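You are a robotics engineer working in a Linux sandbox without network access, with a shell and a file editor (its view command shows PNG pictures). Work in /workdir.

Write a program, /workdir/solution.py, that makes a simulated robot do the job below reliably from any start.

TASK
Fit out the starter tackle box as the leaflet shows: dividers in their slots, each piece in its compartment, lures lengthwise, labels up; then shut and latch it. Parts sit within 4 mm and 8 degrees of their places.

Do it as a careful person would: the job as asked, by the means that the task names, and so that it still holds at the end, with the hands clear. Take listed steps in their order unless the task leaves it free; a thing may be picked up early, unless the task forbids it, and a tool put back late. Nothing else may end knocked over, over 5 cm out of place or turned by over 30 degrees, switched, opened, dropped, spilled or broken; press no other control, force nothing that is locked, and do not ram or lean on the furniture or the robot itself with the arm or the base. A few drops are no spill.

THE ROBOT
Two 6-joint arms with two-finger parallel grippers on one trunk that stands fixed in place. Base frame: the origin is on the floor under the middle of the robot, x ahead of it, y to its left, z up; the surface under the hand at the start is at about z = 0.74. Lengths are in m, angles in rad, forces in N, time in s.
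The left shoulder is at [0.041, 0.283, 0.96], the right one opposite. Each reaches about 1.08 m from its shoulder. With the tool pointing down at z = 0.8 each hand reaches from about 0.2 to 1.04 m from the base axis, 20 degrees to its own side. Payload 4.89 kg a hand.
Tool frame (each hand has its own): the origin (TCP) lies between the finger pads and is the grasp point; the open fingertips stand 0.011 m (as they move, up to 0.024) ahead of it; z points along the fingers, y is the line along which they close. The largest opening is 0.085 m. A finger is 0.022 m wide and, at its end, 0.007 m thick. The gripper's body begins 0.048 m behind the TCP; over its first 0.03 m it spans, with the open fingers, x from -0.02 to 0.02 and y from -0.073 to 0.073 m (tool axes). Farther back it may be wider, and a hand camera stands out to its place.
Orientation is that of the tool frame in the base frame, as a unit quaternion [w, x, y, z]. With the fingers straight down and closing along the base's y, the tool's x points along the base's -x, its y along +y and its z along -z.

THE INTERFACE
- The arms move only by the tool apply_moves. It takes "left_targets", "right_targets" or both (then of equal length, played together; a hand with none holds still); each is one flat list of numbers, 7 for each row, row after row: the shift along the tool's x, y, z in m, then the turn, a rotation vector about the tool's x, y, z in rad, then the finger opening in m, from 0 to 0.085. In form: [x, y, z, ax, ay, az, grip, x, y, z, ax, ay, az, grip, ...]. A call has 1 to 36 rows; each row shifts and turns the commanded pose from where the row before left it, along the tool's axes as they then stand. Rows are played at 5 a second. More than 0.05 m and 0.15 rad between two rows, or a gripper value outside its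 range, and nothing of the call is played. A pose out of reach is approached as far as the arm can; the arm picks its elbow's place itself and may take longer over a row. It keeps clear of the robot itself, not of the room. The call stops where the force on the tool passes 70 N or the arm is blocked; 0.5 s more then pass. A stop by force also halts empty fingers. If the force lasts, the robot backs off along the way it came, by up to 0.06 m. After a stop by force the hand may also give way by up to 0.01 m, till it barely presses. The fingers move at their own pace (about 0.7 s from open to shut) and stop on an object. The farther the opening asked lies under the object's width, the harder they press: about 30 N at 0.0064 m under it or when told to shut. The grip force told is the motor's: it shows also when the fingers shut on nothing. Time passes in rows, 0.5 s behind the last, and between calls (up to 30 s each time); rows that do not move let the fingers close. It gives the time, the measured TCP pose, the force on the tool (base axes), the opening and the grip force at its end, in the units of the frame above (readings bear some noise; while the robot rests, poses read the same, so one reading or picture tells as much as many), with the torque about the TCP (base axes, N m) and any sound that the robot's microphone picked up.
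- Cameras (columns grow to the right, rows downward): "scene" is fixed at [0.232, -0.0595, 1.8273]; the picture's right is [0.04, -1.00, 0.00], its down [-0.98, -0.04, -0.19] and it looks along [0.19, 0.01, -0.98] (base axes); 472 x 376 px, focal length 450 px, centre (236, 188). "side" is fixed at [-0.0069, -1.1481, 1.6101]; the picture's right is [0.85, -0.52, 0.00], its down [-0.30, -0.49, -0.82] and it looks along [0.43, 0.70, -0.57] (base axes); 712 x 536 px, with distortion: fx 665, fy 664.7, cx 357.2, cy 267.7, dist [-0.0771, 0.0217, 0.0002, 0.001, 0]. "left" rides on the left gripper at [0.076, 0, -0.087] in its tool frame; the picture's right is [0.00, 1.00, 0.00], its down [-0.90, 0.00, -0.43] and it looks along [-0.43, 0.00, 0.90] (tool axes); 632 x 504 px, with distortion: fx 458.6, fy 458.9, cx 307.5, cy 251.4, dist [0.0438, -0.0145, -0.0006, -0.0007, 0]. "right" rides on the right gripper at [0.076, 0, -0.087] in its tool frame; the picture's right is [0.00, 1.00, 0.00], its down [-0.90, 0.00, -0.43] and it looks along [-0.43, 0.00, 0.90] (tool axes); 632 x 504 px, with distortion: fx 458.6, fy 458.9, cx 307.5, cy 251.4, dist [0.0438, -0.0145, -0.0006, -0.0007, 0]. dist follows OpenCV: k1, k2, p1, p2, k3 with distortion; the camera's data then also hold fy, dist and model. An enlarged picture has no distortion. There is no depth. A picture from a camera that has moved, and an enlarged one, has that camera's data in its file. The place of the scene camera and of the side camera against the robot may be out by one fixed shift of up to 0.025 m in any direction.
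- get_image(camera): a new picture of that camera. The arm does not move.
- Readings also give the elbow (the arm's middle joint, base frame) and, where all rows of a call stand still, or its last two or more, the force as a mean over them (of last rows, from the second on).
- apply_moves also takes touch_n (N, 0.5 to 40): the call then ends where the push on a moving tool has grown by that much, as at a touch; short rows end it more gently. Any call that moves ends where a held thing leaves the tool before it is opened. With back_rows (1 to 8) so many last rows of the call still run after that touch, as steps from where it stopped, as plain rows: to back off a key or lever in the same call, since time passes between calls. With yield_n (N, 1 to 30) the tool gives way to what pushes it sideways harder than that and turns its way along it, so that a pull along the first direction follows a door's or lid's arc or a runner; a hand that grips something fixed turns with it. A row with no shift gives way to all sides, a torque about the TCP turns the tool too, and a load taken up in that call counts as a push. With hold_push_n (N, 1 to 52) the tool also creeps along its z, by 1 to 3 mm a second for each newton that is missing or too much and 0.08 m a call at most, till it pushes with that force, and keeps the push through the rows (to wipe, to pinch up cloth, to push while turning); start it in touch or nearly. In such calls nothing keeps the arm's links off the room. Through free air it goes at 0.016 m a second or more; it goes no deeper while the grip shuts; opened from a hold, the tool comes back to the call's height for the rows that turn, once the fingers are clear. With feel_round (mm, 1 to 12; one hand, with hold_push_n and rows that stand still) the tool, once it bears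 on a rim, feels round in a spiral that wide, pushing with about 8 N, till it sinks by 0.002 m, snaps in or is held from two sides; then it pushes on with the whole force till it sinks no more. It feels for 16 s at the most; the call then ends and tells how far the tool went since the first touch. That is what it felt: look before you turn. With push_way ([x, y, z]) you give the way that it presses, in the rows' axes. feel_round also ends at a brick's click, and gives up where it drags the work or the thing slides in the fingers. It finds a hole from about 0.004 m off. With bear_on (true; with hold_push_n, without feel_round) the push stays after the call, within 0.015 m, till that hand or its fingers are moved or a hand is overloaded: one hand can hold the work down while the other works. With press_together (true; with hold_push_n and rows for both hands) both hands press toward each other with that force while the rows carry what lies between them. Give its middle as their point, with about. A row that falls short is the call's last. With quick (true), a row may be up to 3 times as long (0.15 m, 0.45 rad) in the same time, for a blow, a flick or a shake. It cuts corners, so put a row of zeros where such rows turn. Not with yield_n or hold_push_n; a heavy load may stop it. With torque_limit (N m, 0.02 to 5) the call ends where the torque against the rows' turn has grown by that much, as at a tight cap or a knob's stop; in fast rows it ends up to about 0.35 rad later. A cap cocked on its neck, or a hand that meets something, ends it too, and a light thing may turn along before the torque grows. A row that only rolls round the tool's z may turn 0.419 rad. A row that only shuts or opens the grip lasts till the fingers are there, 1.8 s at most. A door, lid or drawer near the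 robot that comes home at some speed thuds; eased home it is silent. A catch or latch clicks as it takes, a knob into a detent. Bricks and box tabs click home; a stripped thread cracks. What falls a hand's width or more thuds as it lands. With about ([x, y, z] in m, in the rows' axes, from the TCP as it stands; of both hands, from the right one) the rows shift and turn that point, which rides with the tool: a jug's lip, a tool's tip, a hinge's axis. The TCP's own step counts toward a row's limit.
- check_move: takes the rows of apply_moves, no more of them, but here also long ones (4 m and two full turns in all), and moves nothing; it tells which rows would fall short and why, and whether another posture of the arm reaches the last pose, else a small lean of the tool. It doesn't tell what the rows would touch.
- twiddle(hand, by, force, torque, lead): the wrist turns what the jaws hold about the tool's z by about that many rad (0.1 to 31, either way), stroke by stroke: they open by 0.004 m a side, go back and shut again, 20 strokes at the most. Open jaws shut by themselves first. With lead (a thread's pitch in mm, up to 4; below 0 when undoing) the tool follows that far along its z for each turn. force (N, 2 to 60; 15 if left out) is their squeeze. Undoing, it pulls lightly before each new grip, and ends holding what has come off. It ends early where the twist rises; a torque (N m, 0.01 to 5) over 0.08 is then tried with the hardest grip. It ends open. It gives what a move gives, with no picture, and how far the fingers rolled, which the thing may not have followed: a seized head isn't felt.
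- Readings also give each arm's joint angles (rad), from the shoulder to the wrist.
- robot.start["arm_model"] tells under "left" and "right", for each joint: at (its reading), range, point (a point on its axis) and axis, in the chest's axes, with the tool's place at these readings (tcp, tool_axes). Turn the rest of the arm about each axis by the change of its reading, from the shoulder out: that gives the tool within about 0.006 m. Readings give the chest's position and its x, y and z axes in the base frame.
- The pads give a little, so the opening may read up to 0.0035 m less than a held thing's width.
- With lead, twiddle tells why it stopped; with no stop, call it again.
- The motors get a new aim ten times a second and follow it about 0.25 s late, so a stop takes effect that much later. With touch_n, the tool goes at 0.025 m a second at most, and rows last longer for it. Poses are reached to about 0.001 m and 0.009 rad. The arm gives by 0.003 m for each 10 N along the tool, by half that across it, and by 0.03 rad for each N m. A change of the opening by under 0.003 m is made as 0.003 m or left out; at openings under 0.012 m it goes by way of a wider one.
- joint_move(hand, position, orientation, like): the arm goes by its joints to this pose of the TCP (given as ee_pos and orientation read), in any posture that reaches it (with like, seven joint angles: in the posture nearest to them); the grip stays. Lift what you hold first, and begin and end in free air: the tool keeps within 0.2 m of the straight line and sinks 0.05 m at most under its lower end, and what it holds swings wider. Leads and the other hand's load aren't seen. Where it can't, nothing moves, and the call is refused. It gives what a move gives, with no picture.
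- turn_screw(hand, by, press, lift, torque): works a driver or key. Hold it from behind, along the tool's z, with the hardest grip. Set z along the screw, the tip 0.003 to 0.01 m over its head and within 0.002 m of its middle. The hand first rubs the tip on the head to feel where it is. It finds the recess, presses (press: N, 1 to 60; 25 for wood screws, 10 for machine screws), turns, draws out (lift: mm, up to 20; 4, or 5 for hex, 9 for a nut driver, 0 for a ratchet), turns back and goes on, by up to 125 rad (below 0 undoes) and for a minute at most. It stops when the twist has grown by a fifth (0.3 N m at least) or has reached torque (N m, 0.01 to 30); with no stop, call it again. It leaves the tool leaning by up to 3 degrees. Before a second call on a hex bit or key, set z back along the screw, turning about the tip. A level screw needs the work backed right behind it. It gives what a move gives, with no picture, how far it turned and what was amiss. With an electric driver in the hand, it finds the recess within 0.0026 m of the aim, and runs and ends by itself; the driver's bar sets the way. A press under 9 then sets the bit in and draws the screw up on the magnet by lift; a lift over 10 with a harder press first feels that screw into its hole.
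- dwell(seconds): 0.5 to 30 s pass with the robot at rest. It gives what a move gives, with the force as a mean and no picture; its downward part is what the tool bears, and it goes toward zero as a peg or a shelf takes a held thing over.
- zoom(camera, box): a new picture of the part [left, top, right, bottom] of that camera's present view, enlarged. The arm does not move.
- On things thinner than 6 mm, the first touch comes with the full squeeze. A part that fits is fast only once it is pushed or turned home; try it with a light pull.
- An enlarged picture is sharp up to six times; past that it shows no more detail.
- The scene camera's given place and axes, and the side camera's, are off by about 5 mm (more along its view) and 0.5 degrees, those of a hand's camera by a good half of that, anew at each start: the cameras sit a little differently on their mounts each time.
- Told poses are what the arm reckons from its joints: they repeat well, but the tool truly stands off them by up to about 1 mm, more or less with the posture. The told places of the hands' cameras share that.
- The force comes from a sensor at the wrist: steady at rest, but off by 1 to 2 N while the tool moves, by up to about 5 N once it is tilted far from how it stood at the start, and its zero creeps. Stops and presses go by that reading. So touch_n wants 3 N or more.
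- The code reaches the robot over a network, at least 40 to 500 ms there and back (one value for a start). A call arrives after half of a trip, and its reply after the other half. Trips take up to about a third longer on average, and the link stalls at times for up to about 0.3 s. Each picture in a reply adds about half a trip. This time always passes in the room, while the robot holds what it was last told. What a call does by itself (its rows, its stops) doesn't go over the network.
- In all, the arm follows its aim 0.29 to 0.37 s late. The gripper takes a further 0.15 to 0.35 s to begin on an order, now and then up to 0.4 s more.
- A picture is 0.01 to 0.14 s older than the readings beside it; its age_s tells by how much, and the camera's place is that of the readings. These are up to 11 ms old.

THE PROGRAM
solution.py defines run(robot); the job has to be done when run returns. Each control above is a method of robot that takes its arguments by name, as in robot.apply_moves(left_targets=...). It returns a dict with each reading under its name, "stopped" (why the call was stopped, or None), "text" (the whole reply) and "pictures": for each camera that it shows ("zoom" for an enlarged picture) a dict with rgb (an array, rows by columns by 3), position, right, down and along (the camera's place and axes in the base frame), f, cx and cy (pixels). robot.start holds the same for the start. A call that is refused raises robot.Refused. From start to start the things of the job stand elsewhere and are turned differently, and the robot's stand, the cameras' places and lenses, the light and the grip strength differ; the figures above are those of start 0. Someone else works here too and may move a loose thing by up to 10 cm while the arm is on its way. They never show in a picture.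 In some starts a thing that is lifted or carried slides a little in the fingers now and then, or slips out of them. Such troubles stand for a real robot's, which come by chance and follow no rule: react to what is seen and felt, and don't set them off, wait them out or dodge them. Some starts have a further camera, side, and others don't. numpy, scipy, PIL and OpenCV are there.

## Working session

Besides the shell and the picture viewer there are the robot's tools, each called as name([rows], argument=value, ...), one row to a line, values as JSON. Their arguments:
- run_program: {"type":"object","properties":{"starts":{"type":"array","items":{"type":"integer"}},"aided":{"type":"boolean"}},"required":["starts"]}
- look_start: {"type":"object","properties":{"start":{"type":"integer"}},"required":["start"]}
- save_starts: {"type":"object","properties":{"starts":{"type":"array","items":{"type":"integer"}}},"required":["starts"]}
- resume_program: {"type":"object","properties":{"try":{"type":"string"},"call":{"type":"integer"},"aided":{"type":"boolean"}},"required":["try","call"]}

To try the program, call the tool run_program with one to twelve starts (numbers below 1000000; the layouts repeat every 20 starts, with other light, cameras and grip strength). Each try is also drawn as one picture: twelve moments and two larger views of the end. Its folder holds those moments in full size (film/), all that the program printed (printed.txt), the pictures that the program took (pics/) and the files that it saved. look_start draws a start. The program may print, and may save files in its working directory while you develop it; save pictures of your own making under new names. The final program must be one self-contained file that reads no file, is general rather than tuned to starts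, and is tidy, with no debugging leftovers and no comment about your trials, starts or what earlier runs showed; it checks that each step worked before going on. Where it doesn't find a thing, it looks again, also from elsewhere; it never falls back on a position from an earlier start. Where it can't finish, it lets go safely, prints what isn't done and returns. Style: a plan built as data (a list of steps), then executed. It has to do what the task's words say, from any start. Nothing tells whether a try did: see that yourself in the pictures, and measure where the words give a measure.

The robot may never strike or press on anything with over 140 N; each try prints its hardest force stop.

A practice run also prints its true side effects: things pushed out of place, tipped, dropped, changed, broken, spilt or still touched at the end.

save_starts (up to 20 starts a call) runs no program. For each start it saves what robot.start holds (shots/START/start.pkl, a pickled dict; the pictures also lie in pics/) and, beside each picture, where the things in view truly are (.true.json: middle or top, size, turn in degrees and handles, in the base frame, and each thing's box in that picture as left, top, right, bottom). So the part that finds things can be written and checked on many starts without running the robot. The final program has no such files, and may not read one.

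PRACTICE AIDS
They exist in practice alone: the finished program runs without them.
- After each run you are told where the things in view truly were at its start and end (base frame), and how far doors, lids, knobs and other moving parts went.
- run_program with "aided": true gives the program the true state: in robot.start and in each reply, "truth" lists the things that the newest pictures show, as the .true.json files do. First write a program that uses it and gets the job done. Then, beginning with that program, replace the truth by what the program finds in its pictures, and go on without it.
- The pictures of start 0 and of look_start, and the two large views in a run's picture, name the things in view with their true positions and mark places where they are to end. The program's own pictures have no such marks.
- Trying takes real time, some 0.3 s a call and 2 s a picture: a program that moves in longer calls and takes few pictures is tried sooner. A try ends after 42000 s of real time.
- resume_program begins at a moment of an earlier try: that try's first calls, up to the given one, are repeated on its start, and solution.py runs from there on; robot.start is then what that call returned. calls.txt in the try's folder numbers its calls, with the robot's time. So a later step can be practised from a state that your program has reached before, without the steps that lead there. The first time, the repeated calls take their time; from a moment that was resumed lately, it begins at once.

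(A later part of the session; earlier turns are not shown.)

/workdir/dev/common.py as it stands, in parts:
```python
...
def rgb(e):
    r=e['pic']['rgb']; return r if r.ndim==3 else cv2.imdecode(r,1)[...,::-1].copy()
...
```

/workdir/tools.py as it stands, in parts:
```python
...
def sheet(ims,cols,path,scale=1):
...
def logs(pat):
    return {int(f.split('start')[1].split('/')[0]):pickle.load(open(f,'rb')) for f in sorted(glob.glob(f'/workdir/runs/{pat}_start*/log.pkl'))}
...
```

```bash
cd /workdir && cat src/30_motion.py src/35_poses.py
```

```text
# ---------------------------------------------------------------- motion

class Arms:
    """Moves the hands through tool poses and keeps track of where they were told to be."""

    def __init__(self, robot):
        self.robot, self.reading = robot, robot.start
        self.aim = {hand: self.measured(hand) for hand in HANDS}
        self.grip = {hand: min(0.085, self.gap(hand)) for hand in HANDS}
        self.load = {hand: np.zeros((0, 4)) for hand in HANDS}

    def measured(self, hand):
        w, x, y, z = self.reading[hand + "_orientation"]
        axes = Rotation.from_quat([x, y, z, w]).as_matrix()
        return unwound(hand, pose_of(self.reading[hand + "_ee_pos"], axes))

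    def gap(self, hand):
        return max(0.0, self.reading[hand + "_finger_gap"])

    def squeeze(self, hand):
        return self.reading[hand + "_finger_force"]

    def force(self, hand):
        return np.array(self.reading[hand + "_wrist_force"])

    def shape(self, hand, poses, opening=None):
        """Room to the arm's limits, and the balls of the links and of the hand with its load."""
        room, _, links = arm_shape(hand, poses)
        opening = max(self.gap(hand), self.grip[hand]) if opening is None else opening
        return room, links, placed(np.r_[hand_shape(opening), self.load[hand]], poses)

    def clearance(self, hand, poses, blocks, opening=None, partner=None):
        """Least distance, for each pose, to the blocks and to the other arm (at `partner`,
        if given); negative where the pose is out of reach."""
        poses = np.atleast_2d(poses)
        other = other_hand(hand)
        room, links, tool = self.shape(hand, poses, opening)
        balls = np.concatenate([links, tool], 1)
        partner = self.aim[other] if partner is None else partner
        others = np.concatenate(self.shape(other, partner[None])[1:], 1)[0]
        gaps = [gap_to_block(balls, block) for block in blocks]
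        gaps.append(gap_between(balls[:, balls[0, :, 3] > 0.006], others[others[:, 3] > 0.006]))
        gaps.append(gap_between(tool[:, :7], links[:, :14]) - 0.01)
        gaps.append(tool[..., 0].min(1) - 0.19)
        return np.where(room > 0, np.min(gaps, axis=0), room - 0.1)

    def play(self, paths, grips=None, rest=0, **options):
        """Plays the hands' poses, a row each, then `rest` still rows. A grip is one opening
        or one for each pose. Tells why it stopped, if it did."""
        count = max(len(path) for path in paths.values()) + rest
        rows = {}
        for hand, path in paths.items():
            track = np.array([self.aim[hand], *path, *[path[-1]] * (count - len(path))])
            axes = tool_axes(track)
            shifts = np.einsum("nji,nj->ni", axes[:-1], np.diff(track[:, :3], axis=0))
            turns = Rotation.from_matrix(axes[:-1].transpose(0, 2, 1) @ axes[1:]).as_rotvec()
            openings = np.atleast_1d((grips or {}).get(hand, self.grip[hand]))
            self.grip[hand] = float(openings[-1])
            rows[hand] = np.c_[shifts, turns, np.pad(openings, (0, count - len(openings)), "edge")]
        for first in range(0, count, 36):
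            targets = {hand + "_targets": rows[hand][first:first + 36].ravel().tolist()
                       for hand in rows}
            self.reading = self.robot.apply_moves(**targets, **options)
            if self.reading["stopped"]:
                break
        for hand, path in paths.items():
            self.settle(hand, path[-1])
        return self.reading["stopped"]

    def settle(self, hand, goal):
        """After a stop, or short of the goal, the aim is where the tool has got to."""
        here = self.measured(hand)
        here[5] = goal[5] + wrap(here[5] - goal[5]) if abs(wrap(here[5] - goal[5])) < 1 else here[5]
        pressing = np.linalg.norm(self.force(hand)) > 4 and not self.reading["stopped"]
        self.aim[hand] = np.array(goal)
        if self.reading["stopped"] or np.linalg.norm((here - goal)[:3]) > (0.015 if pressing else 0.003):
            self.aim[hand][:3] = here[:3]
        if np.linalg.norm((here - goal)[3:]) > (0.1 if pressing else 0.02):
            self.aim[hand][3:] = here[3:]

    def line(self, hand, *goals, step=0.048, swing=0.145, grip=None, rest=0, **options):
        """Straight through the goals. Tells why it stopped, if it did."""
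        path = between([self.aim[hand], *goals], step, swing)
        return self.play({hand: path}, None if grip is None else {hand: grip}, rest, **options)

    def set_grip(self, hand, opening):
        self.line(hand, self.aim[hand], grip=float(np.clip(opening, 0, 0.085)))

    def route(self, hand, goal, blocks, opening=None):
        """The shortest of some simple ways to the goal that keeps clear of everything."""
        start, goal = self.aim[hand], unwound(hand, goal)
        ends = self.clearance(hand, np.array([start, goal]), blocks, opening)
        if ends[1] < 0:
            return None

        def at(tool, z):
            return np.r_[tool[:2], max(z, tool[2]), tool[3:]]

        def upright(tool):
            return np.r_[tool[:3], 0, 0, tool[5]]

        ways = [[start, goal]]
        for z in (0.88, 0.93, 0.98, 1.04, 1.10, 1.16):
            a, b = at(start, z), at(goal, z)
            ways += [[start, a, b, goal], [start, a, goal], [start, b, goal]]
            for x, y in product((0.42, 0.58), (-0.1, -0.3)):
                hub = np.r_[x, y * mirror(hand)[1], z, 0, 0]
                ways += [[start, a, np.r_[hub, (a[5] + b[5]) / 2], b, goal],
                         [start, a, np.r_[hub, a[5]], np.r_[hub, b[5]], b, goal]]
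            a, b = backed(start, 0.06), backed(goal, 0.06)
            ways.append([start, a, at(upright(a), z), at(upright(b), z), b, goal])
        ways.sort(key=lambda way: len(between(way)))
        for wanted in (0.03, 0.012):
            for way in ways:
                track = between(way, 0.02, 0.1)
                near = np.linalg.norm((track[:, None] - [start, goal]) * [1, 1, 1, 0.1, 0.1, 0.1],
                                      axis=2)
                need = np.minimum(wanted, (ends - 0.002 + 0.15 * near).min(1))
                if (self.clearance(hand, track, blocks, opening) >= need).all():
                    return way
        return None

    def travel(self, hand, goal, blocks, grip=None, rest=1):
        opening = max(self.gap(hand), grip or 0)
        way = self.route(hand, goal, blocks, opening)
        if way is None:
            raise Trouble(f"no clear way for the {hand} hand")
        stopped = self.line(hand, *way[1:], grip=grip, rest=rest)
        if stopped or np.linalg.norm((self.aim[hand] - way[-1])[:3]) > 0.02:
            raise Trouble(f"the {hand} hand did not get there: {stopped}")


def other_hand(hand):
    return HANDS[hand == "left"]


# ---------------------------------------------------------------- where the hands go

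Fork = namedtuple("Fork", "hand side flip low high")
Grasp = namedtuple("Grasp", "hand turn lean place_turn fork lid")

HOVER = 0.07
PARK = {hand: pose(np.array([0.40, -0.47, 1.10]) * mirror(hand), 0) for hand in HANDS}
# Views of the table: x, y for the left hand, y for the right hand, and lean.
SURVEY = ((0.44, 0.36, -0.40, 0.33), (0.60, 0.36, -0.40, 0.15),
          (0.60, 0.12, -0.17, 0.15), (0.44, 0.12, -0.17, 0.33))
SURVEY_HEIGHT = 1.20
# How far the wrist may lean toward the latch and toward the hinge while it guides the lid.
FORK_LEANS = ((-0.78, 0.3), (-0.78, 0.0), (-0.65, 0.0), (-0.65, -0.15), (-0.5, -0.15),
              (-0.4, -0.3), (-0.2, 0.0), (0.0, 0.0))


def tip_height(part):
    """How far over a part's foot the fingertips hold it. The fingers do not fit
    into a compartment beside a tin, so tins are held by their top."""
    return {"divider": 0.020, "tin": part.height - 0.006, "ball": part.height / 2 - 0.005,
            "lure": 0.003}[part.kind]


def open_width(part):
    return part.width + (0.018 if part.kind == "divider" else 0.016)


def grasp_pose(part, frame, lean=0.0):
    """The tool pose that holds a part across the frame's y, leaning along its x."""
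    height = max(tip_height(part), 0.002 + 0.011 * abs(lean))
    tool = pose(frame.world([0, 0, height]), frame.yaw, lean * unit(frame.yaw))
    return backed(tool, finger_tip(part.width))


def release_pose(part, frame, lean=0.0):
    """The lowest pose at which the fingers can let a part go at its place in the box."""
    over_rim = RIM + 0.0015 + 0.011 * abs(lean) - FLOOR - tip_height(part)
    return moved(grasp_pose(part, frame, lean), [0, 0, over_rim if part.kind == "tin" else 0])


def load_shape(part, lean=0.0):
    """Balls in the tool frame that cover a held part."""
    radius = part.height / 2 if part.kind != "tin" else 0.012
    reach = np.maximum(np.array([part.length, part.width]) / 2 - 0.7 * radius, 0)
    points = np.array([[x, y, part.height / 2] for x in np.linspace(-1, 1, 5) * reach[0]
                       for y in np.unique(np.linspace(-1, 1, 3) * reach[1])])
    frame = Frame(0, 0, 0)
    tool = grasp_pose(part, frame, lean)
    return np.c_[(frame.world(points) - tool[:3]) @ tool_axes(tool), np.full(len(points), radius)]


def part_block(name, frame):
    half = np.array([PARTS[name].length, PARTS[name].width]) / 2
    return upright_block(name, frame, [*-half, 0], [*half, PARTS[name].height])


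def fork_track(box, fork, angles):
    """Poses and openings that keep a tab of the lid loosely between the fingers."""
    poses, openings = [], []
    for angle in angles:
        lean = np.clip(angle - np.pi / 2, fork.low, fork.high)
        slant = min(abs(angle - np.pi / 2 - lean), 1.0)
        openings.append(max(0.016, 0.014 * np.tan(slant) + 0.003 / np.cos(slant) + 0.004))
        tab = lid_point(angle, fork.side * TAB_U, TAB_LENGTH - 0.005 / np.cos(slant))
        tool = pose(box.world(tab), box.yaw + fork.flip * np.pi, lean * unit(box.yaw + np.pi / 2))
        poses.append(backed(tool, finger_tip(openings[-1]) - 0.007))
    poses = np.array(poses)
    poses[:, 5] = unwound(fork.hand, poses[0])[5]
    return poses, np.array(openings)


def flap_track(box, hand, u, quarter):
    """Poses in which the shut fingers roll the latch's flap from open to upright."""
    angles = np.radians(np.arange(10, 91, 5))
    cos, sin = np.cos(angles), np.sin(angles)
    outmost = np.maximum(0.032 * cos + 0.0015 * sin, 0.029 * cos + 0.0075 * sin)
    heights = np.minimum(LATCH_HINGE[1] + 0.032 * sin - 0.0135, 0.034) + finger_tip(0)
    poses = np.array([pose(box.world([u, LATCH_HINGE[0] - out - 0.0125, z]), box.yaw + quarter * np.pi / 2)
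                      for out, z in zip(outmost, heights)])
    poses[:, 5] = unwound(hand, poses[0])[5]
    return poses


def backing_pose(box, hand, flip):
    """The open fingers stand behind the box's back wall."""
    point = box.world([0, BOX_HALF[1] + 0.012, 0.022 + finger_tip(0.07)])
    return unwound(hand, pose(point, box.yaw + np.pi / 2 + flip * np.pi))
```

```bash
cd /workdir && cat src/40_job.py src/50_plan.py dev/a1.py
```

```text
# ---------------------------------------------------------------- the job

class Bench:
    """What is known of the table, and the ways of looking at it."""

    def __init__(self, robot):
        self.robot, self.arms = robot, Arms(robot)
        self.fix = {hand: np.zeros(6) for hand in HANDS}
        self.wood = dict.fromkeys(HANDS)
        self.table = self.leaflet = self.box = self.rack = None
        self.lid = LID_OPEN
        self.seen = {}
        self.places = {}

    def blocks(self, *left_out, lid=None):
        """Everything that the arms have to keep clear of."""
        blocks = room_blocks(self.table[0].xy[0] - self.table[1][0])
        blocks += box_blocks(self.box, self.lid if lid is None else lid)
        if self.leaflet:
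            blocks += leaflet_blocks(self.leaflet)
        if self.rack:
            blocks.append(upright_block("rack", self.rack, [*-RACK_HALF, 0], [*RACK_HALF, RACK_TOP]))
        blocks += [part_block(name, frame) for name, frame in self.seen.items()
                   if not self.in_box(frame)]
        return [block for block in blocks if block.name not in left_out]

    def in_box(self, frame):
        return bool((abs(self.box.local(frame.origin)[:2]) < BOX_HALF).all())

    def place(self, name):
        u, v, yaw = self.places[name]
        return self.box.shifted(u, v, yaw, FLOOR)

    def picture(self, hand, hide_load=True):
        data = self.robot.get_image(camera=hand)["pictures"][hand]
        load = self.arms.load[hand] if hide_load else np.zeros((0, 4))
        picture = Picture(data, self.arms.measured(hand), self.arms.gap(hand), self.fix[hand], load,
                          self.wood[hand])
        self.wood[hand] = picture.table
        return picture

    def go(self, hand, goal, *left_out, grip=None, rest=2):
        self.arms.travel(hand, goal, self.blocks(*left_out), grip, rest)

    def park(self, hand):
        if np.linalg.norm((self.arms.aim[hand] - PARK[hand])[:3]) > 0.02:
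            self.go(hand, PARK[hand], rest=0)

    def first_clear(self, hand, poses, *left_out):
        """The first of the poses that the hand can get to, if any."""
        blocks = self.blocks(*left_out)
        return next((tool for tool in poses if self.arms.clearance(hand, tool, blocks)[0] > 0.005
                     and self.arms.route(hand, tool, blocks)), None)

    def survey_pictures(self):
        arms, pictures = self.arms, []
        for x, *sides, lean in SURVEY:
            paths = {}
            for hand, y in zip(HANDS, sides):
                goal = unwound(hand, pose([x, y, SURVEY_HEIGHT], 0, (lean, 0)))
                risen = moved(arms.aim[hand], [0, 0, SURVEY_HEIGHT - arms.aim[hand][2]])
                paths[hand] = between([arms.aim[hand], risen, goal])
            arms.play(paths, rest=1)
            pictures += [self.picture(hand) for hand in HANDS]
        return pictures

    def chart(self, pictures, **extent):
        """A plan of the table top, without what the leaflet and the lid hide."""
        hiding = [block for block in self.blocks() if block.name in ("leaflet", "lid", "latch")]
        for picture, block in product(pictures, hiding):
            picture.cover(block._replace(half=block.half + 0.006))
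        chart = Chart(pictures, **extent)
        chart.wanted = (abs(self.table[0].local(chart.points)[..., :2]) < self.table[1] - 0.01).all(-1)
        return chart

    def survey(self):
        pictures = self.survey_pictures()
        chart = Chart(pictures, step=0.004)
        self.table = find_table(chart)
        leaflet, score = find_leaflet(chart)
        self.leaflet = leaflet if score > 0.3 else None
        self.box, score = find_box(chart)
        if score < 0.5:
            raise Trouble("the box is not in sight")
        self.note(self.chart(pictures))

    def note(self, chart):
        """Notes the parts that the chart shows and that have no known place yet."""
        if self.rack is None:
            rack, score = find_rack(chart)
            if score > 0.2:
                self.rack = rack
                self.seen.update({name: rack.shifted((k - 2.5) * RACK_PITCH, 0, np.pi / 2, RACK_FLOOR)
                                  for k, name in enumerate(DIVIDERS)})
        for name, part in PARTS.items():
            if name not in self.seen and part is not DIVIDER:
                frame, score = find_part(chart, part)
                if score > 0.3:
                    self.seen[name] = frame
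            if name in self.seen:
                chart.rule_out(self.seen[name], np.array([part.length, part.width]) / 2 + 0.008)

    def calibrate(self, hand):
        self.park(other_hand(hand))
        views = [pose(self.box.world([*-0.02 * unit(yaw), 0.15]), self.box.yaw + yaw)
                 for yaw in np.arange(4) * np.pi / 2]
        views = sorted((unwound(hand, view) for view in views), key=lambda view: view[5])
        views.insert(2, moved(views[1], [0, 0, 0.11]))
        pictures = []
        for view in views:
            view = self.first_clear(hand, [view, moved(view, [0, 0, 0.04])])
            if view is not None:
                self.go(hand, view, grip=0.085)
                pictures.append(self.picture(hand))
        fix, box, agreeing = calibrate(pictures, self.box)
        if agreeing < 0.7:
            raise Trouble(f"the {hand} camera's views of the box do not agree")
        self.fix[hand], self.box = fix, box

    def follow_box(self, picture):
        """Updates the box's pose from a picture; tells how far off it was."""
        box = fit_box(picture, self.box)
        if box is None:
            return np.inf
        shift = np.linalg.norm(box.xy - self.box.xy) + 0.1 * abs(box.yaw - self.box.yaw)
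        self.box = box
        return shift

    def look_at_box(self, hand):
        """Finds the box anew from above."""
        for height in (0.17, 0.30, 0.40):
            yaws = self.arms.aim[hand][5] + np.array([0, 0.8, -0.8, 1.6, -1.6, 3.1])
            view = self.first_clear(hand, [looking_at(self.box.origin, height + 0.09, yaw, 0.3) for yaw in yaws])
            if view is not None:
                self.go(hand, view)
                picture = self.picture(hand)
                if self.follow_box(picture) < 0.012 and height < 0.2:
                    return picture
        raise Trouble("the box is not in sight")


class Job(Bench):
    """The steps of the job."""

    def __init__(self, robot):
        super().__init__(robot)
        self.fork = None

    # ------------------------------------------------------------ the lid

    def forks(self, hands, angle):
        """The ways of guiding the lid to an angle, best first."""
        blocks, found = self.blocks("lid", "box", "latch"), []
        for rank, (low, high) in enumerate(FORK_LEANS):
            for hand, side, flip in product(hands, (-1, 1), (0, 1)):
                fork = Fork(hand, side, flip, low, high)
                poses, _ = fork_track(self.box, fork, np.linspace(LID_OPEN, angle, 9))
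                poses = np.r_[[backed(poses[0], 0.05)], poses, [backed(poses[-1], 0.03)]]
                gap = self.arms.clearance(hand, poses, blocks, 0.03, PARK[other_hand(hand)]).min()
                if gap > 0.003:
                    found.append((min(gap, 0.02) * 50 - 0.4 * rank, fork))
        return [fork for _, fork in sorted(found, key=lambda entry: -entry[0])]

    def take_lid(self, fork):
        self.park(other_hand(fork.hand))
        self.look_at_box(fork.hand)
        (tool,), (opening,) = fork_track(self.box, fork, [self.lid])
        self.go(fork.hand, backed(tool, 0.045), grip=opening, rest=0)
        tool[5] = self.arms.aim[fork.hand][5]
        self.fork = fork
        if self.arms.line(fork.hand, tool, step=0.005, touch_n=4):
            self.leave_lid()
            raise Trouble("the fingers met the lid")

    def swing_lid(self, angle):
        hand = self.fork.hand
        angles = np.linspace(self.lid, angle, int(abs(angle - self.lid) / 0.07) + 2)[1:]
        angles = np.r_[angles, np.linspace(angles[-1], angle, 2)]
        if angle < 0.1:
            angles = np.r_[angles[angles > 0.2], np.linspace(0.2, angle, 8)]
        poses, openings = fork_track(self.box, self.fork, angles)
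        poses[:, 5] = self.arms.aim[hand][5] + wrap(poses[:, 5] - self.arms.aim[hand][5])
        stopped = self.arms.play({hand: poses}, {hand: openings})
        self.lid = angle
        if stopped:
            raise Trouble("the lid did not swing freely")

    def leave_lid(self):
        hand, self.fork = self.fork.hand, None
        self.arms.line(hand, backed(self.arms.aim[hand], 0.045), step=0.012)

    def lay_lid_back(self):
        if self.fork:
            hand = self.fork.hand
            self.park(other_hand(hand))
            self.swing_lid(LID_OPEN)
            self.leave_lid()
            self.park(hand)

    # ------------------------------------------------------------ picking

    def grasp_gap(self, hand, name, frame, lean, lid=None, partner=None):
        """How clear the hand is on its way down to a part."""
        part = PARTS[name]
        tool = grasp_pose(part, frame, lean)
        poses = np.array([moved(tool, [0, 0, rise]) for rise in (0, 0.035, HOVER)])
        blocks = self.blocks(name, "table", *(("rack",) if part is DIVIDER else ()),
                             *(("box",) if self.in_box(frame) else ()), lid=lid)
        partner = PARK[other_hand(hand)] if partner is None else partner
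        gap = self.arms.clearance(hand, poses, blocks, open_width(part), partner).min()
        return min(gap, 0.02 * arm_shape(hand, poses)[0].min() / 0.15)

    def release_gap(self, hand, name, turn_by, lean):
        tool = release_pose(PARTS[name], self.place(name).shifted(0, 0, turn_by), lean)
        poses = np.array([moved(tool, [0, 0, rise]) for rise in (0.016 * (PARTS[name].kind == "lure"), 0.05, 0.11)])
        gap = self.arms.clearance(hand, poses, self.blocks(name, "table", "box", "latch", lid=LID_OPEN),
                                  PARTS[name].width + 0.008, PARK[other_hand(hand)]).min()
        return min(gap, 0.02 * arm_shape(hand, poses)[0].min() / 0.15)

    def choose_grasp(self, name, hands=HANDS):
        """The best way to take a part to its place; the other hand holds the lid away if it must."""
        part, frame = PARTS[name], self.seen[name]
        all_round = np.arange(12) * np.pi / 6
        turns = all_round if part.kind in ("tin", "ball") else (0, np.pi)
        place_turns = {"tin": all_round, "ball": (-np.pi / 2, np.pi / 2)}.get(part.kind, (0, np.pi))
        options = []
        for hand, lean in product(hands, (0, 0.2, -0.2, 0.35, -0.35)):
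            ends = {turn_by: self.release_gap(hand, name, turn_by, lean) for turn_by in place_turns}
            for turn_by in turns:
                end = turn_by if part.kind == "lure" else max(ends, key=ends.get)
                if ends[end] > 0.002:
                    options.append((Grasp(hand, turn_by, lean, end, None, None), ends[end]))

        def best_of(grasps):
            rated = []
            for grasp, end_gap in grasps:
                partner = grasp.fork and fork_track(self.box, grasp.fork, [grasp.lid])[0][0]
                gap = self.grasp_gap(grasp.hand, name, frame.shifted(0, 0, grasp.turn), grasp.lean,
                                     grasp.lid, partner)
                if gap > 0.004:
                    own_side = -frame.xy[1] * mirror(grasp.hand)[1]
                    rated.append((min(gap, 0.02) + min(end_gap, 0.02) - 0.07 * abs(grasp.lean)
                                  + 0.01 * own_side, grasp))
            return max(rated, key=lambda entry: entry[0])[1] if rated else None

        best = best_of(options)
        for angle in np.radians([60, 45, 30]):
            if best is None:
                forks = {hand: self.forks([other_hand(hand)], angle)[:4] for hand in hands}
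                best = best_of((grasp._replace(fork=fork, lid=angle), end_gap)
                               for grasp, end_gap in options for fork in forks[grasp.hand])
        if best is None:
            raise Trouble(f"no hand can take the {name} to its place")
        return best

    def locate(self, hand, name):
        """Updates a part's pose from a close picture; tells how far off it was."""
        raise NotImplementedError

    def pick(self, name):
        arms, part = self.arms, PARTS[name]
        grasp = self.choose_grasp(name)
        hand = grasp.hand
        if grasp.fork:
            self.take_lid(grasp.fork)
            self.swing_lid(grasp.lid)
        else:
            self.park(other_hand(hand))

        def over(rise):
            tool = grasp_pose(part, self.seen[name].shifted(0, 0, grasp.turn), grasp.lean)
            return unwound(hand, moved(tool, [0, 0, rise]))

        self.go(hand, over(HOVER), grip=open_width(part))
        self.locate(hand, name)
        above = part.height - tip_height(part) + 0.006
        if part is DIVIDER:
            arms.line(hand, moved(over(0.06), spin(over(0)[5]) @ [0.03, 0.03, 0]), rest=2)
            self.locate(hand, name)
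            arms.line(hand, over(0.05), over(above), rest=2)
        else:
            arms.line(hand, over(above), rest=2)
        self.locate(hand, name)
        if arms.line(hand, over(above), over(0), step=0.005, touch_n=4) and arms.aim[hand][2] > over(0.002)[2]:
            arms.line(hand, over(HOVER))
            raise Trouble(f"the fingers met something beside the {name}")
        arms.set_grip(hand, part.width - 0.008)
        self.log('gripped', hand, name)
        arms.line(hand, over(0.025), step=0.008)
        arms.load[hand] = load_shape(part, grasp.lean)
        arms.line(hand, over(HOVER), step=0.02, rest=1)
        del self.seen[name]
        self.held(hand, name)
        self.lay_lid_back()
        return grasp

    def put(self, name, grasp):
        arms, part, hand = self.arms, PARTS[name], grasp.hand

        def over(rise):
            tool = release_pose(part, self.place(name).shifted(0, 0, grasp.place_turn), grasp.lean)
            return unwound(hand, moved(tool, [0, 0, rise]))

        above = RIM + 0.008 - FLOOR - (over(0) - grasp_pose(part, self.place(name), grasp.lean))[2]
        self.go(hand, over(above + 0.05))
        self.log('box %.1f' % (1e3 * self.follow_box(self.picture(hand))), hand, name)
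        self.held(hand, name)
        arms.line(hand, over(above), step=0.025, rest=2)
        self.log('box %.1f' % (1e3 * self.follow_box(self.picture(hand))), hand, name)
        stopped = arms.line(hand, over(above), over(-0.0005), step=0.004, touch_n=4)
        self.log('down %s %.1f' % (bool(stopped), 1e3 * (arms.measured(hand) - over(0))[2]), hand, name)
        arms.set_grip(hand, max(0.014, arms.gap(hand) + 0.007))
        arms.load[hand] = np.zeros((0, 4))
        arms.line(hand, over(0.03), step=0.01)
        arms.line(hand, over(above + 0.05), rest=2, grip=0.07)
        self.seen[name] = self.place(name)
        self.check(hand, name)

    def stow(self, name):
        self.put(name, self.pick(name))

    # ------------------------------------------------------------ shutting

    def shut_lid(self):
        forks = self.forks(HANDS, 0.0)
        if not forks:
            raise Trouble("no hand can guide the lid")
        self.take_lid(forks[0])
        self.swing_lid(0.01)
        self.leave_lid()

    def choose_latching(self):
        blocks, rated = self.blocks("box", "latch", "lid", "table"), []
        for hand, u, quarter, flip in product(HANDS, (0, -0.015, 0.015), range(4), (0, 1)):
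            track, backing = flap_track(self.box, hand, u, quarter), backing_pose(self.box, other_hand(hand), flip)
            pushed = np.r_[track[::4], [moved(track[0], -0.006 * self.box.axes[:, 1])]]
            gap = min(self.arms.clearance(hand, pushed, blocks, 0, backing).min(),
                      self.arms.clearance(other_hand(hand), backing, blocks, 0.07, track[-1]).min())
            rated.append((min(gap, 0.025) - 0.4 * abs(u), gap, hand, track, backing))
        _, gap, hand, track, backing = max(rated, key=lambda entry: entry[0])
        if gap < -0.005:
            raise Trouble("there is no room for both hands at the latch")
        return hand, track, backing

    def latch(self):
        arms, inward = self.arms, self.box.axes[:, 1]
        hand, track, backing = self.choose_latching()
        backer = other_hand(hand)
        self.park(hand)
        self.go(backer, moved(backing, 0.005 * inward + [0, 0, 0.04]), grip=0.07, rest=0)
        arms.line(backer, moved(backing, 0.005 * inward), backing, step=0.005, touch_n=4)
        self.go(hand, moved(track[0], -0.005 * inward + [0, 0, 0.06]), grip=0.0, rest=0)
        arms.line(hand, moved(track[0], -0.005 * inward), step=0.005, touch_n=4)
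        arms.line(hand, moved(track[0], 0.010 * inward), step=0.001, touch_n=3)
        offset = (arms.aim[hand] - track[0])[:3] @ inward
        track[:, :3] += (offset + 0.002) * inward
        arms.line(hand, *track[:14], step=0.004, rest=1)
        arms.line(hand, moved(arms.aim[hand], -0.006 * inward), moved(track[-1], -0.012 * inward))
        arms.line(hand, moved(track[-1], -0.002 * inward), step=0.003, rest=1)
        while "click" not in arms.reading["text"] and -arms.force(hand) @ inward < 55:
            arms.line(hand, moved(arms.aim[hand], 0.002 * inward), rest=1)
        self.log('latch %.1f %s' % (offset * 1e3, "click" in arms.reading["text"]), hand, '')
        arms.line(hand, moved(track[-1], -0.015 * inward), step=0.003)
        arms.line(hand, moved(arms.aim[hand], [0, 0, 0.06]))
        arms.line(backer, moved(backing, 0.005 * inward), moved(backing, 0.005 * inward + [0, 0, 0.06]))
        self.park(hand)
        self.park(backer)


# ---------------------------------------------------------------- the plan

def slot(channel, number):
    return SLOTS[number], CHANNELS[channel], np.pi / 2


def compartment(channel, left, right):
    """The middle between two slots; 0 and 5 are the side walls."""
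    ends = {0: WALL - BOX_HALF[0] - 0.001, **SLOTS, 5: BOX_HALF[0] - WALL + 0.001}
    return (ends[left] + ends[right]) / 2, CHANNELS[channel], 0.0


PLACES = {
    "divider 1": slot("back", 1), "divider 2": slot("back", 4),
    "divider 3": slot("middle", 1), "divider 4": slot("middle", 3),
    "divider 5": slot("front", 2), "divider 6": slot("front", 4),
    "leader spool": compartment("back", 0, 1), "split shot tin": compartment("back", 4, 5),
    "bead jar": compartment("middle", 0, 1), "hook tin": compartment("front", 4, 5),
    "popper": compartment("back", 1, 4), "green crankbait": compartment("middle", 3, 5),
    "purple crankbait": compartment("front", 0, 2),
    "bobber": compartment("middle", 1, 3), "sinker": compartment("front", 2, 4),
}

PLAN = [("survey",), ("calibrate", "right"), ("calibrate", "left"),
        *[("stow", name) for name in PLACES],
        ("shut_lid",), ("latch",)]


import pickle, traceback
np.set_printoptions(precision=1,suppress=True,linewidth=170)
def named(truth):
    out={}; k=1; c=0
    for t in truth:
        n=t['name']
        if n=='divider': n=f'divider {k}'; k+=1
        elif n=='crankbait': n=('green crankbait','purple crankbait')[c]; c+=1
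        elif n.endswith('tackle box'): n='box'
        elif 'sinker' in n: n='sinker'
        out[n]=t
    return out
def tframe(t): return Frame(*t['centre'][:2],np.radians(t['yaw']))
class Dev(Job):
    LOG=[]; tag=''
    def picture(self,hand,hide_load=True):
        r=self.robot.get_image(camera=hand); data=r['pictures'][hand]; self.truth=named(r['truth'])
        load=self.arms.load[hand] if hide_load else np.zeros((0,4))
        p=Picture(data,self.arms.measured(hand),self.arms.gap(hand),self.fix[hand],load,self.wood[hand]); self.wood[hand]=p.table
        d=dict(data); d['rgb']=cv2.imencode('.jpg',data['rgb'][...,::-1],[cv2.IMWRITE_JPEG_QUALITY,97,cv2.IMWRITE_JPEG_SAMPLING_FACTOR,cv2.IMWRITE_JPEG_SAMPLING_FACTOR_444])[1]
        import inspect
        self.LOG.append(dict(name=inspect.stack()[1].function,part=self.tag,hand=hand,pic=d,truth=r['truth'],tool=p.tool,gap=self.arms.gap(hand),fix=self.fix[hand],load=self.arms.load[hand],wood=p.table,time=self.arms.reading['time'],lid=self.lid,box=self.box and (*self.box.xy,self.box.yaw)))
        return p
    def log(self,what,hand,name):
        print('  %.0f'%self.arms.reading['time'],what,'gap %.1f sq %.0f'%(self.arms.gap(hand)*1e3,self.arms.squeeze(hand)),self.arms.force(hand))
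    def tf(self,name):
        t=self.truth[name]; f=tframe(t)
        return f.shifted(0,0,np.pi/2,RACK_FLOOR) if 'div' in name else f
    def locate(self,hand,name):
        self.picture(hand); f=self.tf(name); old=self.seen[name]; d=np.linalg.norm(f.xy-old.xy)
        if PARTS[name].kind in('tin','ball'): f=Frame(*f.xy,old.yaw)
        if d>.003: print('  MOVED',name,d)
        self.seen[name]=f
        if d>.02:
            self.arms.line(hand,moved(self.arms.aim[hand],[0,0,.06])); raise Trouble('moved')
    def held(self,hand,name):
        self.picture(hand,False); t=self.truth[name]; tool=self.arms.measured(hand)
        print('  held',(t['centre']-tool[:3])@tool_axes(tool)*1e3,'tilt',t['tilt'],'gap %.1f'%(self.arms.gap(hand)*1e3))
    def check(self,hand,name):
        self.follow_box(self.picture(hand)); t=self.truth[name]; B=tframe(self.truth['box']); u,v,y=self.places[name]
        print('RESULT',name,(B.local(t['centre'])-[u,v,0])*1e3,'yaw %.0f'%np.degrees(wrap(np.radians(t['yaw'])-B.yaw)),'tilt',t['tilt'],'boxerr',B.local(self.box.origin)[:2]*1e3)
    def choose_grasp(self,name,hands=HANDS):
        g=super().choose_grasp(name,hands); print(name,g.hand,'lean',g.lean,g.fork and (g.fork[1:],round(np.degrees(g.lid)))); return g
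def run(robot):
    job=Dev(robot); job.places=PLACES
    try:
        for step,*args in PLAN:
            job.tag=args[0] if args else step
            for attempt in range(3):
                try:
                    if step=='stow':
                        job.picture('left'); job.seen.update({n:job.tf(n) for n in PARTS if n in job.truth})
                    getattr(job,step)(*args); break
                except Trouble as e:
                    print('TROUBLE',step,args,e); job.lay_lid_back()
                    if any(len(l) for l in job.arms.load.values()): raise
    except Exception: traceback.print_exc()
    pickle.dump(job.LOG,open('log.pkl','wb'))
    print('\n'*3+'.'*1500)
```

```bash
cd /workdir && cat tools.py dev/common.py dev/x.py dev/l3.py dev/t_cal.py && ls runs && ls runs/015* && cat runs/015*/printed.txt | head -150
```

```text
import pickle, json, numpy as np, cv2
from PIL import Image
def start(i): return pickle.load(open(f'/workdir/shots/{i}/start.pkl','rb'))
def truth(i,c='scene'): return json.load(open(f'/workdir/shots/{i}/pics/000_{c}.true.json'))['things']
def sheet(ims,cols,path,scale=1):
    h=max(i.shape[0] for i in ims); w=max(i.shape[1] for i in ims)
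    rows=(len(ims)+cols-1)//cols
    S=np.zeros((rows*h,cols*w,3),np.uint8)
    for k,i in enumerate(ims):
        if i.ndim==2: i=np.dstack([i]*3)
        S[k//cols*h:k//cols*h+i.shape[0],k%cols*w:k%cols*w+i.shape[1]]=i
    if scale!=1: S=cv2.resize(S,None,fx=scale,fy=scale,interpolation=cv2.INTER_CUBIC if scale>1 else cv2.INTER_AREA)
    Image.fromarray(S).save(path)
def loadlog(run):
    import glob
    return pickle.load(open(glob.glob(f'/workdir/runs/{run}*/log.pkl')[0],'rb'))
def pics(run): return [(n,list(r['pictures'].values())[0],r) for n,r in loadlog(run) if r['pictures']]
def Rz(a): return np.array([[np.cos(a),-np.sin(a),0],[np.sin(a),np.cos(a),0],[0,0,1]])
def ray(p,uv):
    if 'dist' in p and p['dist'] is not None:
        K=np.array([[p['f'],0,p['cx']],[0,p.get('fy',p['f']),p['cy']],[0,0,1]])
        x,y=cv2.undistortPoints(np.array([[uv]],float),K,np.array(p['dist']))[0,0]
    else: x,y=(uv[0]-p['cx'])/p['f'],(uv[1]-p['cy'])/p['f']
    d=p['along']+x*p['right']+y*p['down']; return d/np.linalg.norm(d)
def onz(p,uv,z):
    d=ray(p,uv); return p['position']+d*(z-p['position'][2])/d[2]
def tri(*obs):
    A=np.zeros((3,3));b=np.zeros(3)
    for p,uv in obs:
        d=ray(p,uv); M=np.eye(3)-np.outer(d,d); A+=M; b+=M@p['position']
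    return np.linalg.solve(A,b)
def proj(p,P):
    d=np.asarray(P,float)-p['position']; z=d@p['along']; x=d@p['right']/z; y=d@p['down']/z
    if p.get('dist') is not None:
        k1,k2,p1,p2,k3=p['dist']; r=np.minimum(x*x+y*y,1.5); g=1+k1*r+k2*r*r
        x,y=x*g+2*p1*x*y+p2*(r+2*x*x),y*g+p1*(r+2*y*y)+2*p2*x*y
    return np.stack([p['cx']+p['f']*x,p['cy']+p.get('fy',p['f'])*y],-1)
def ortho(p,z,x0=1.3,x1=.1,y0=.8,y1=-.9,res=.004):
    X,Y=np.meshgrid(np.arange(x0,x1,-res),np.arange(y0,y1,-res),indexing='ij')
    uv=proj(p,np.dstack([X,Y,X*0+z])).astype(np.float32)
    return cv2.remap(p['rgb'],uv[...,0],uv[...,1],cv2.INTER_LINEAR)
import glob
def logs(pat):
    return {int(f.split('start')[1].split('/')[0]):pickle.load(open(f,'rb')) for f in sorted(glob.glob(f'/workdir/runs/{pat}_start*/log.pkl'))}
def src(*names):
    fs=sorted(glob.glob('/workdir/src/*.py'))
    return ''.join(open(f).read() for f in fs if not names or any(f.split('/')[-1].startswith(n) for n in names))
import sys,time; sys.path.insert(0,'/workdir')
import tools; exec(tools.src())
np.set_printoptions(precision=2,suppress=True,linewidth=170)
def named(truth):
    out={}; k=0; c=0
    for t in truth:
        n=t['name']
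        if n=='divider': n=f'divider {k}'; k+=1
        elif n=='crankbait': n=('green crankbait','purple crankbait')[c]; c+=1
        elif 'box' in n: n='box'
        elif 'sinker' in n: n='sinker'
        out[n]=t
    return out
def tframe(t): return Frame(*t['centre'][:2],np.radians(t['yaw']))
def surveys():
    for run in ('008','012'):
        for s,L in tools.logs(run).items():
            yield s,[Picture(e['pic'],e['tool'],e['gap']) for e in L if e['name']=='survey'],named(L[0]['truth'])
def named(truth):
    out={}; k=1; c=0
    for t in truth:
        n=t['name']
        if n=='divider': n=f'divider {k}'; k+=1
        elif n=='crankbait': n=('green crankbait','purple crankbait')[c]; c+=1
        elif n.endswith('tackle box'): n='box'
        elif 'sinker' in n: n='sinker'
        out[n]=t
    return out
def rgb(e):
    r=e['pic']['rgb']; return r if r.ndim==3 else cv2.imdecode(r,1)[...,::-1].copy()
def mkpic(e,hide=True):
    d=dict(e['pic']); d['rgb']=rgb(e); return Picture(d,e['tool'],e['gap'],e['fix'],e['load'] if hide else np.zeros((0,4)),e['wood'])
import pickle
from PIL import Image
np.set_printoptions(precision=3,suppress=True,linewidth=170)
class X:
    def __init__(s,robot):
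        s.robot=robot; s.A=Arms(robot) ; s.log=[]
    def shot(s,n,h,zoom=None):
        r=s.robot.get_image(camera=h) if zoom is None else s.robot.zoom(camera=h,box=zoom); p=list(r['pictures'].values())[0]
        s.log.append(dict(name=n,hand=h,pic=p,truth=r.get('truth'),tool=s.A.measured(h) if h in HANDS else None,gap=s.A.gap(h) if h in HANDS else None))
        pickle.dump(s.log,open('log.pkl','wb'))
        b=[t for t in r.get('truth',[]) if 'box' in t['name']]
        print(n,b and (b[0]['centre'],b[0]['yaw']))
        return Frame(*b[0]['centre'][:2],np.radians(b[0]['yaw'])) if b else None
    def snd(s): return [l for l in s.A.reading['text'].split('\n') if not l.startswith(('left','right','chest','time'))]
def latch_point(theta):
    c,s=np.cos(theta),np.sin(theta)
    return LATCH_HINGE+[-max(.032*c+.0015*s,.029*c+.0075*s),.032*s-.0015*c]
def run(robot):
    x=X(robot); A=x.A; box=Frame(.661,-.0117,np.radians(4)); leaf=Frame(.70,-.37,.1)
    room=room_blocks(.24)+leaflet_blocks(leaf); blocks=box_blocks(box,0)+room
    best=None
    for h,k,u,kb in product(HANDS,range(4),(0,-.015,.015),(0,2)):
        o=other_hand(h); depth=.0115
        P=np.array([pose(box.world([u,v-depth,z-.013+.0237]),box.yaw+k*np.pi/2) for v,z in map(latch_point,np.radians(np.arange(10,91,5)))]); P[:,5]=unwound(h,P[0])[5]
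        B=unwound(o,pose(box.world([0,.091+.012,.022+finger_tip(.07)]),box.yaw+np.pi/2+kb*np.pi/2))
        c=min(A.clearance(h,P,room[1:],0,partner=B).min(),A.clearance(o,B,room,.07,partner=P[-1]).min())
        if best is None or c>best[0]: best=(c,h,k,u,kb,P,B)
    print(best[:5]); _,h,k,u,kb,P,B=best; o=other_hand(h); V=box.axes[:,1]
    A.travel(h,moved(P[0],-.004*V+[0,0,.08]),blocks,grip=0)
    A.travel(o,moved(B,.004*V+[0,0,.06]),blocks,grip=.07)
    print(A.line(o,moved(B,.004*V),B,touch_n=4)); x.shot('back',o)
    print(A.line(h,moved(P[0],-.004*V),touch_n=4)); x.shot('pre',h)
    f=lambda: (np.r_[box.local(box.origin+A.force(h)),box.local(box.origin+A.force(o))[1],box.local(A.measured(h)[:3])[1:]*1e3].round(1).tolist(),[t[:80] for t in x.snd()])
    print(f())
    print(A.line(h,moved(P[0],.008*V),step=.001,touch_n=3),f()); x.shot('touch',h)
    off=(A.aim[h]-P[0])[:3]@V; print('off',off)
    P[:,:3]+=(off+.0015)*V
    print(A.line(h,*P[:14],step=.004,rest=1),f())
    q=P[-1].copy(); q[2]=.74+.058
    print(A.line(h,moved(A.aim[h],-.006*V),moved(q,-.012*V),rest=1),f()); x.shot('off',h)
    print(A.line(h,moved(q,-.002*V),step=.003,rest=1),f())
    for i in range(16):
        print(A.line(h,moved(A.aim[h],.002*V),rest=1),f())
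        if 'click' in A.reading['text'] or np.linalg.norm(A.force(h))>56: break
    x.shot('pushed',h)
    A.line(h,moved(A.aim[h],-.015*V),step=.004); A.line(o,moved(A.aim[o],.004*V),moved(A.aim[o],.004*V+[0,0,.08]));A.line(h,moved(A.aim[h],[0,0,.06])); x.shot('end',h)
exec(open('/workdir/dev/common.py').read())
L=tools.logs(sys.argv[1])[int(sys.argv[2])]; tmax=float(sys.argv[3])
for h in HANDS:
    E=[e for e in L if e['hand']==h and e['time']<tmax and e['name'] in('calibrate','put','check','look_at_box') and e['lid']>2]
    P=[mkpic(e) for e in E]; fix0=[e['fix'] for e in L if e['hand']==h][-1]; box=Frame(*E[-1]['box'])
    for p in P: p.correct(fix0)
    print(h,'fix0',fix0*1e3)
    def report(box):
        for e,p in zip(E,P):
            f=fit_box(p,box,.006)
            if f is None: print(e['name'],'none'); continue
            tr=trace_rim(p,f,.003); r=rim_errors(p,tr,f); rad=((RIM_POINTS[tr[0]])*RIM_NORMALS[tr[0]]).sum(1)
            g=least_squares(lambda q:(rim_errors(p,tr,f.shifted(*q[:3]))-q[3]*rad)/3e-4,np.zeros(4),loss='cauchy',x_scale=1e-3).x
            print('%4.0f %-11s'%(e['time'],e['name']),'tool',box.local(p.tool[:3])*1e3,'yaw %4.0f'%np.degrees(wrap(p.tool[5]-box.yaw)),'dev',box.local(f.origin)[:2]*1e3,'%.2f'%np.degrees(f.yaw-box.yaw),'n',len(r),'rms %.2f scale %.1f%%'%(np.median(abs(r))*1e3,g[3]*100),'lean',p.tool[3:5]*1e3)
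    report(box)
    fix,b2,ok=calibrate(P,box); print('joint',fix*1e3,ok); report(b2)
002_start5
003_start0
004_start0
005_start0
006_start0
007_start0
008_start21
008_start22
008_start23
008_start24
009_start1
010_start1
011_start1
012_start40
012_start41
012_start42
012_start43
012_start44
012_start45
012_start46
012_start47
012_start48
012_start49
013_start1
014_start1
015_start61
calls.txt
film
film.png
log.pkl
pics
printed.txt
solution.py
divider 1 left lean 0 None
  84 gripped gap 2.3 sq 18 [-0.1  0.1  0.6]
  held [-0.2 -0.4 27.3] tilt 0 gap 2.3
  93 box 1.8 gap 2.3 sq 18 [-0.1  0.4  0.1]
  held [ 0.3 -0.1 26.4] tilt 0 gap 2.3
  96 box 0.5 gap 2.3 sq 18 [-0.1  0.6  0.6]
  100 down False 0.4 gap 2.3 sq 19 [-0.2  0.7  2.4]
RESULT divider 1 [-0.8  2.  21. ] yaw 0 tilt 0 boxerr [-1.2  2. ]
divider 2 left lean 0.2 None
TROUBLE stow ['divider 2'] no clear way for the left hand
divider 2 left lean 0.2 None
TROUBLE stow ['divider 2'] no clear way for the left hand
divider 2 left lean 0.2 None
TROUBLE stow ['divider 2'] no clear way for the left hand
divider 3 left lean 0 ((-1, 0, -0.78, 0.0), 60)
  141 gripped gap 2.3 sq 18 [-0.5  0.1  0.5]
  held [ 0.4 -0.5 26.9] tilt 0 gap 2.3
  164 box 0.9 gap 2.3 sq 18 [-0.1  0.1  0.4]
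  held [ 0.4 -0.1 26.2] tilt 0 gap 2.3
  167 box 0.6 gap 2.3 sq 18 [-0.3  0.3  0.4]
  169 down True 34.0 gap 2.3 sq 18 [ 0.   0.4 -0.3]
RESULT divider 3 [-1.1 -0.2 21. ] yaw 0 tilt 0 boxerr [-1.2  0.6]
divider 4 left lean 0 ((-1, 0, -0.78, 0.0), 60)
  205 gripped gap 2.3 sq 18 [0.2 0.3 0.6]
  held [-0.2 -0.4 27.3] tilt 0 gap 2.3
  228 box 2.1 gap 2.3 sq 18 [-0.3  0.3  0.2]
  held [-0.8 -0.1 26.8] tilt 0 gap 2.3
  231 box 0.5 gap 2.3 sq 18 [0.4 0.3 0.4]
  233 down True 34.7 gap 2.3 sq 18 [ 0.3  0.3 -0.1]
RESULT divider 4 [ 0.1  0.7 21. ] yaw 0 tilt 0 boxerr [0.5 0.5]
divider 5 left lean 0 ((-1, 0, -0.78, 0.0), 60)
  271 gripped gap 2.3 sq 19 [0.4 0.1 0.6]
  held [-0.8 -0.  26.7] tilt 0 gap 2.3
  293 box 3.9 gap 2.3 sq 19 [0.1 1.  0.3]
  held [-0.1 -0.5 26.5] tilt 0 gap 2.3
  296 box 3.2 gap 2.3 sq 19 [0.5 0.2 0.8]
  299 down True 35.7 gap 2.3 sq 18 [0.3 0.2 1.5]
RESULT divider 5 [ 0.7 -0.9 22. ] yaw -180 tilt 0 boxerr [-0.1 -0.7]
divider 6 left lean 0 ((-1, 0, -0.78, 0.0), 60)
  337 gripped gap 2.3 sq 18 [0.3 0.4 0.5]
  held [ 0.1 -0.  25.8] tilt 0 gap 2.3
  360 box 6.4 gap 2.3 sq 19 [0.1 0.4 0.5]
  held [-0.  -0.4 26.4] tilt 0 gap 2.3
  363 box 0.7 gap 2.3 sq 18 [-0.2  0.3  0.3]
  368 down False 0.1 gap 2.3 sq 18 [0.2 0.4 0.8]
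RESULT divider 6 [ 1.9 -1.  21. ] yaw -179 tilt 0 boxerr [ 1.2 -1.2]
leader spool left lean 0 None
  385 gripped gap 43.6 sq 19 [0.  0.2 0.7]
  held [-0.5 -0.1 26.1] tilt 0 gap 43.6
  392 box 4.0 gap 43.6 sq 19 [-0.4 -0.1  0.1]
  held [-0.2 -0.1 26.2] tilt 0 gap 43.6
  395 box 1.0 gap 43.6 sq 19 [ 0.2 -0.1  0.5]
  397 down False -0.1 gap 43.6 sq 18 [0.  0.1 0.4]
RESULT leader spool [-3.6  2.1 13. ] yaw 147 tilt 0 boxerr [-1.7  1.7]
split shot tin left lean 0 None
  417 gripped gap 42.0 sq 19 [0.3 0.  0.4]
  held [ 0.7 -0.1 26.8] tilt 0 gap 42.0
  429 box 3.2 gap 42.0 sq 19 [-0.1  0.2 -0.4]
  held [ 1.3 -0.3 26.4] tilt 0 gap 42.0
  432 box 0.4 gap 42.0 sq 18 [ 0.   0.3 -0.4]
  435 down False 0.4 gap 42.0 sq 19 [-0.4 -0.1  0. ]
RESULT split shot tin [-17.9   0.7  14. ] yaw 96 tilt 0 boxerr [1.7 1.3]
bead jar left lean 0 None
  451 gripped gap 42.0 sq 19 [-0.1  0.6  0.3]
  held [ 0.4 -0.4 31.8] tilt 0 gap 42.0
  460 box 3.9 gap 42.0 sq 18 [-0.2  0.4  0. ]
  held [ 0.6  0.4 31.8] tilt 0 gap 42.0
  463 box 0.6 gap 42.0 sq 19 [0.1 0.3 0.5]
  466 down False -0.2 gap 42.0 sq 19 [0.  0.2 0.2]
RESULT bead jar [-3.6  4.9 18. ] yaw -120 tilt 0 boxerr [-1.6  0.1]
hook tin left lean 0 None
  481 gripped gap 42.0 sq 19 [0.1 0.4 0.3]
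  held [ 0.2 -0.2 26.7] tilt 0 gap 42.0
  490 box 3.5 gap 42.0 sq 19 [0.5 0.3 0.1]
  held [ 0.2 -0.4 26.8] tilt 0 gap 42.0
  493 box 1.9 gap 42.0 sq 19 [0.  0.3 0.1]
  496 down False -1.2 gap 42.0 sq 19 [0.1 0.1 0.1]
RESULT hook tin [-1.5 -3.7 14. ] yaw -121 tilt 0 boxerr [ 1.6 -1.2]
popper right lean 0 None
  516 gripped gap 25.6 sq 24 [-0.2 -0.3 -0.8]
  held [ 1.4  0.2 19.3] tilt 0 gap 25.6
  524 box inf gap 25.6 sq 24 [-0.6  0.  -1.2]
  held [ 0.2 -1.  18.4] tilt 1 gap 25.6
  527 box inf gap 25.6 sq 24 [-0.3 -0.1 -1.2]
  531 down True 13.5 gap 25.6 sq 24 [-0.5  0.2 -1. ]
RESULT popper [-2.4 -6.6 13. ] yaw -3 tilt 36 boxerr [-0.8  2.1]
green crankbait right lean 0 None
  548 gripped gap 27.6 sq 24 [-0.4 -0.3 -0.3]
  held [-0.4 -0.1 19.7] tilt 0 gap 27.6
  558 box 1.5 gap 27.6 sq 24 [ 0.3 -0.3 -1.3]
  held [-1.  -0.6 20.3] tilt 1 gap 27.6
  561 box inf gap 27.6 sq 24 [-0.4  0.3 -0.7]
  564 down True 22.9 gap 27.6 sq 24 [-0.5 -0.1 -0.4]
RESULT green crankbait [ -3.  -13.2  12. ] yaw -6 tilt 29 boxerr [0.4 0.9]
purple crankbait right lean 0 None
  581 gripped gap 27.2 sq 24 [-0.1 -0.2 -0.1]
  held [ 0.1  0.9 18. ] tilt 0 gap 27.2
  589 box 2.5 gap 27.2 sq 23 [-0.7  0.1 -0.5]
  held [ 0.3 -0.4 17.6] tilt 1 gap 27.2
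  592 box inf gap 27.2 sq 24 [-0.6  0.2 -1. ]
  595 down True 22.7 gap 27.2 sq 24 [0.2 0.1 0.7]
RESULT purple crankbait [-1.5 -3.6 12. ] yaw 6 tilt 29 boxerr [-1.4  0. ]
bobber right lean 0 None
  609 gripped gap 29.3 sq 18 [-0.4  0.1  0.1]
  held [ 1.4 -0.4 15.9] tilt 1 gap 29.3
  616 box 1.4 gap 29.3 sq 19 [-0.4  0.1 -1. ]
  held [ 1.8 -0.8 16.1] tilt 0 gap 29.3
  619 box 1.0 gap 29.3 sq 18 [-0.5  0.  -0.4]
  623 down False -0.0 gap 29.3 sq 19 [-0.4 -0.1 -0.4]
RESULT bobber [-0.2 -1.4 20. ] yaw 90 tilt 0 boxerr [-0.7  1.2]
sinker right lean 0 None
  639 gripped gap 24.8 sq 19 [-0.7 -0.1 -0.8]
  held [ 1.1 -0.8 17.1] tilt 1 gap 24.8
  646 box 1.2 gap 24.8 sq 20 [-1.1  0.3 -1.6]
  held [-0.2 -0.2 17.6] tilt 1 gap 24.8
  649 box 0.9 gap 24.8 sq 19 [-0.5  0.1 -1.4]
  654 down False -0.5 gap 24.8 sq 19 [-0.5  0.4 -0.9]
RESULT sinker [-1.1  0.3 17. ] yaw -90 tilt 0 boxerr [-0.5  0.4]
  718 latch -3.0 True gap 0.0 sq 19 [  1.3 -20.5  14.6]



........................................................................................................................................................................................................................................................................................................................................................................................................................................................................................................................................................................................................................................................................................................................................................................................................................................................................................................................................................................................................................................................................................................................................................................................................................................................................................................................................................................................................................................................................................................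....................................................
```

View /workdir/start0/pics/000_scene.png

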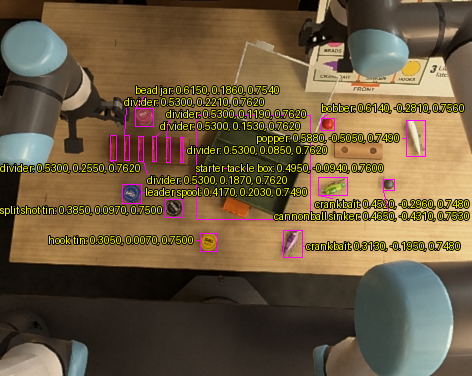

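```bash
cd /workdir && cat > dev/v1.py <<'E'
exec(open('/workdir/dev/common.py').read())
L=tools.logs('015')[61]
for part in ('popper','green crankbait','purple crankbait'):
    print([(e['name'],round(e['time'])) for e in L if e['part']==part])
ims=[rgb(e) for part in ('popper','green crankbait') for e in L if e['part']==part and e['name'] in('locate','check')]
tools.sheet(ims,3,'v/a.png',0.9)
E
python dev/v1.py
```

```text
[('run', 500), ('locate', 510), ('locate', 512), ('held', 519), ('put', 524), ('held', 524), ('put', 527), ('check', 536)]
[('run', 536), ('locate', 542), ('locate', 545), ('held', 552), ('put', 558), ('held', 558), ('put', 561), ('check', 570)]
[('run', 570), ('locate', 575), ('locate', 577), ('held', 584), ('put', 589), ('held', 589), ('put', 592), ('check', 599)]
```

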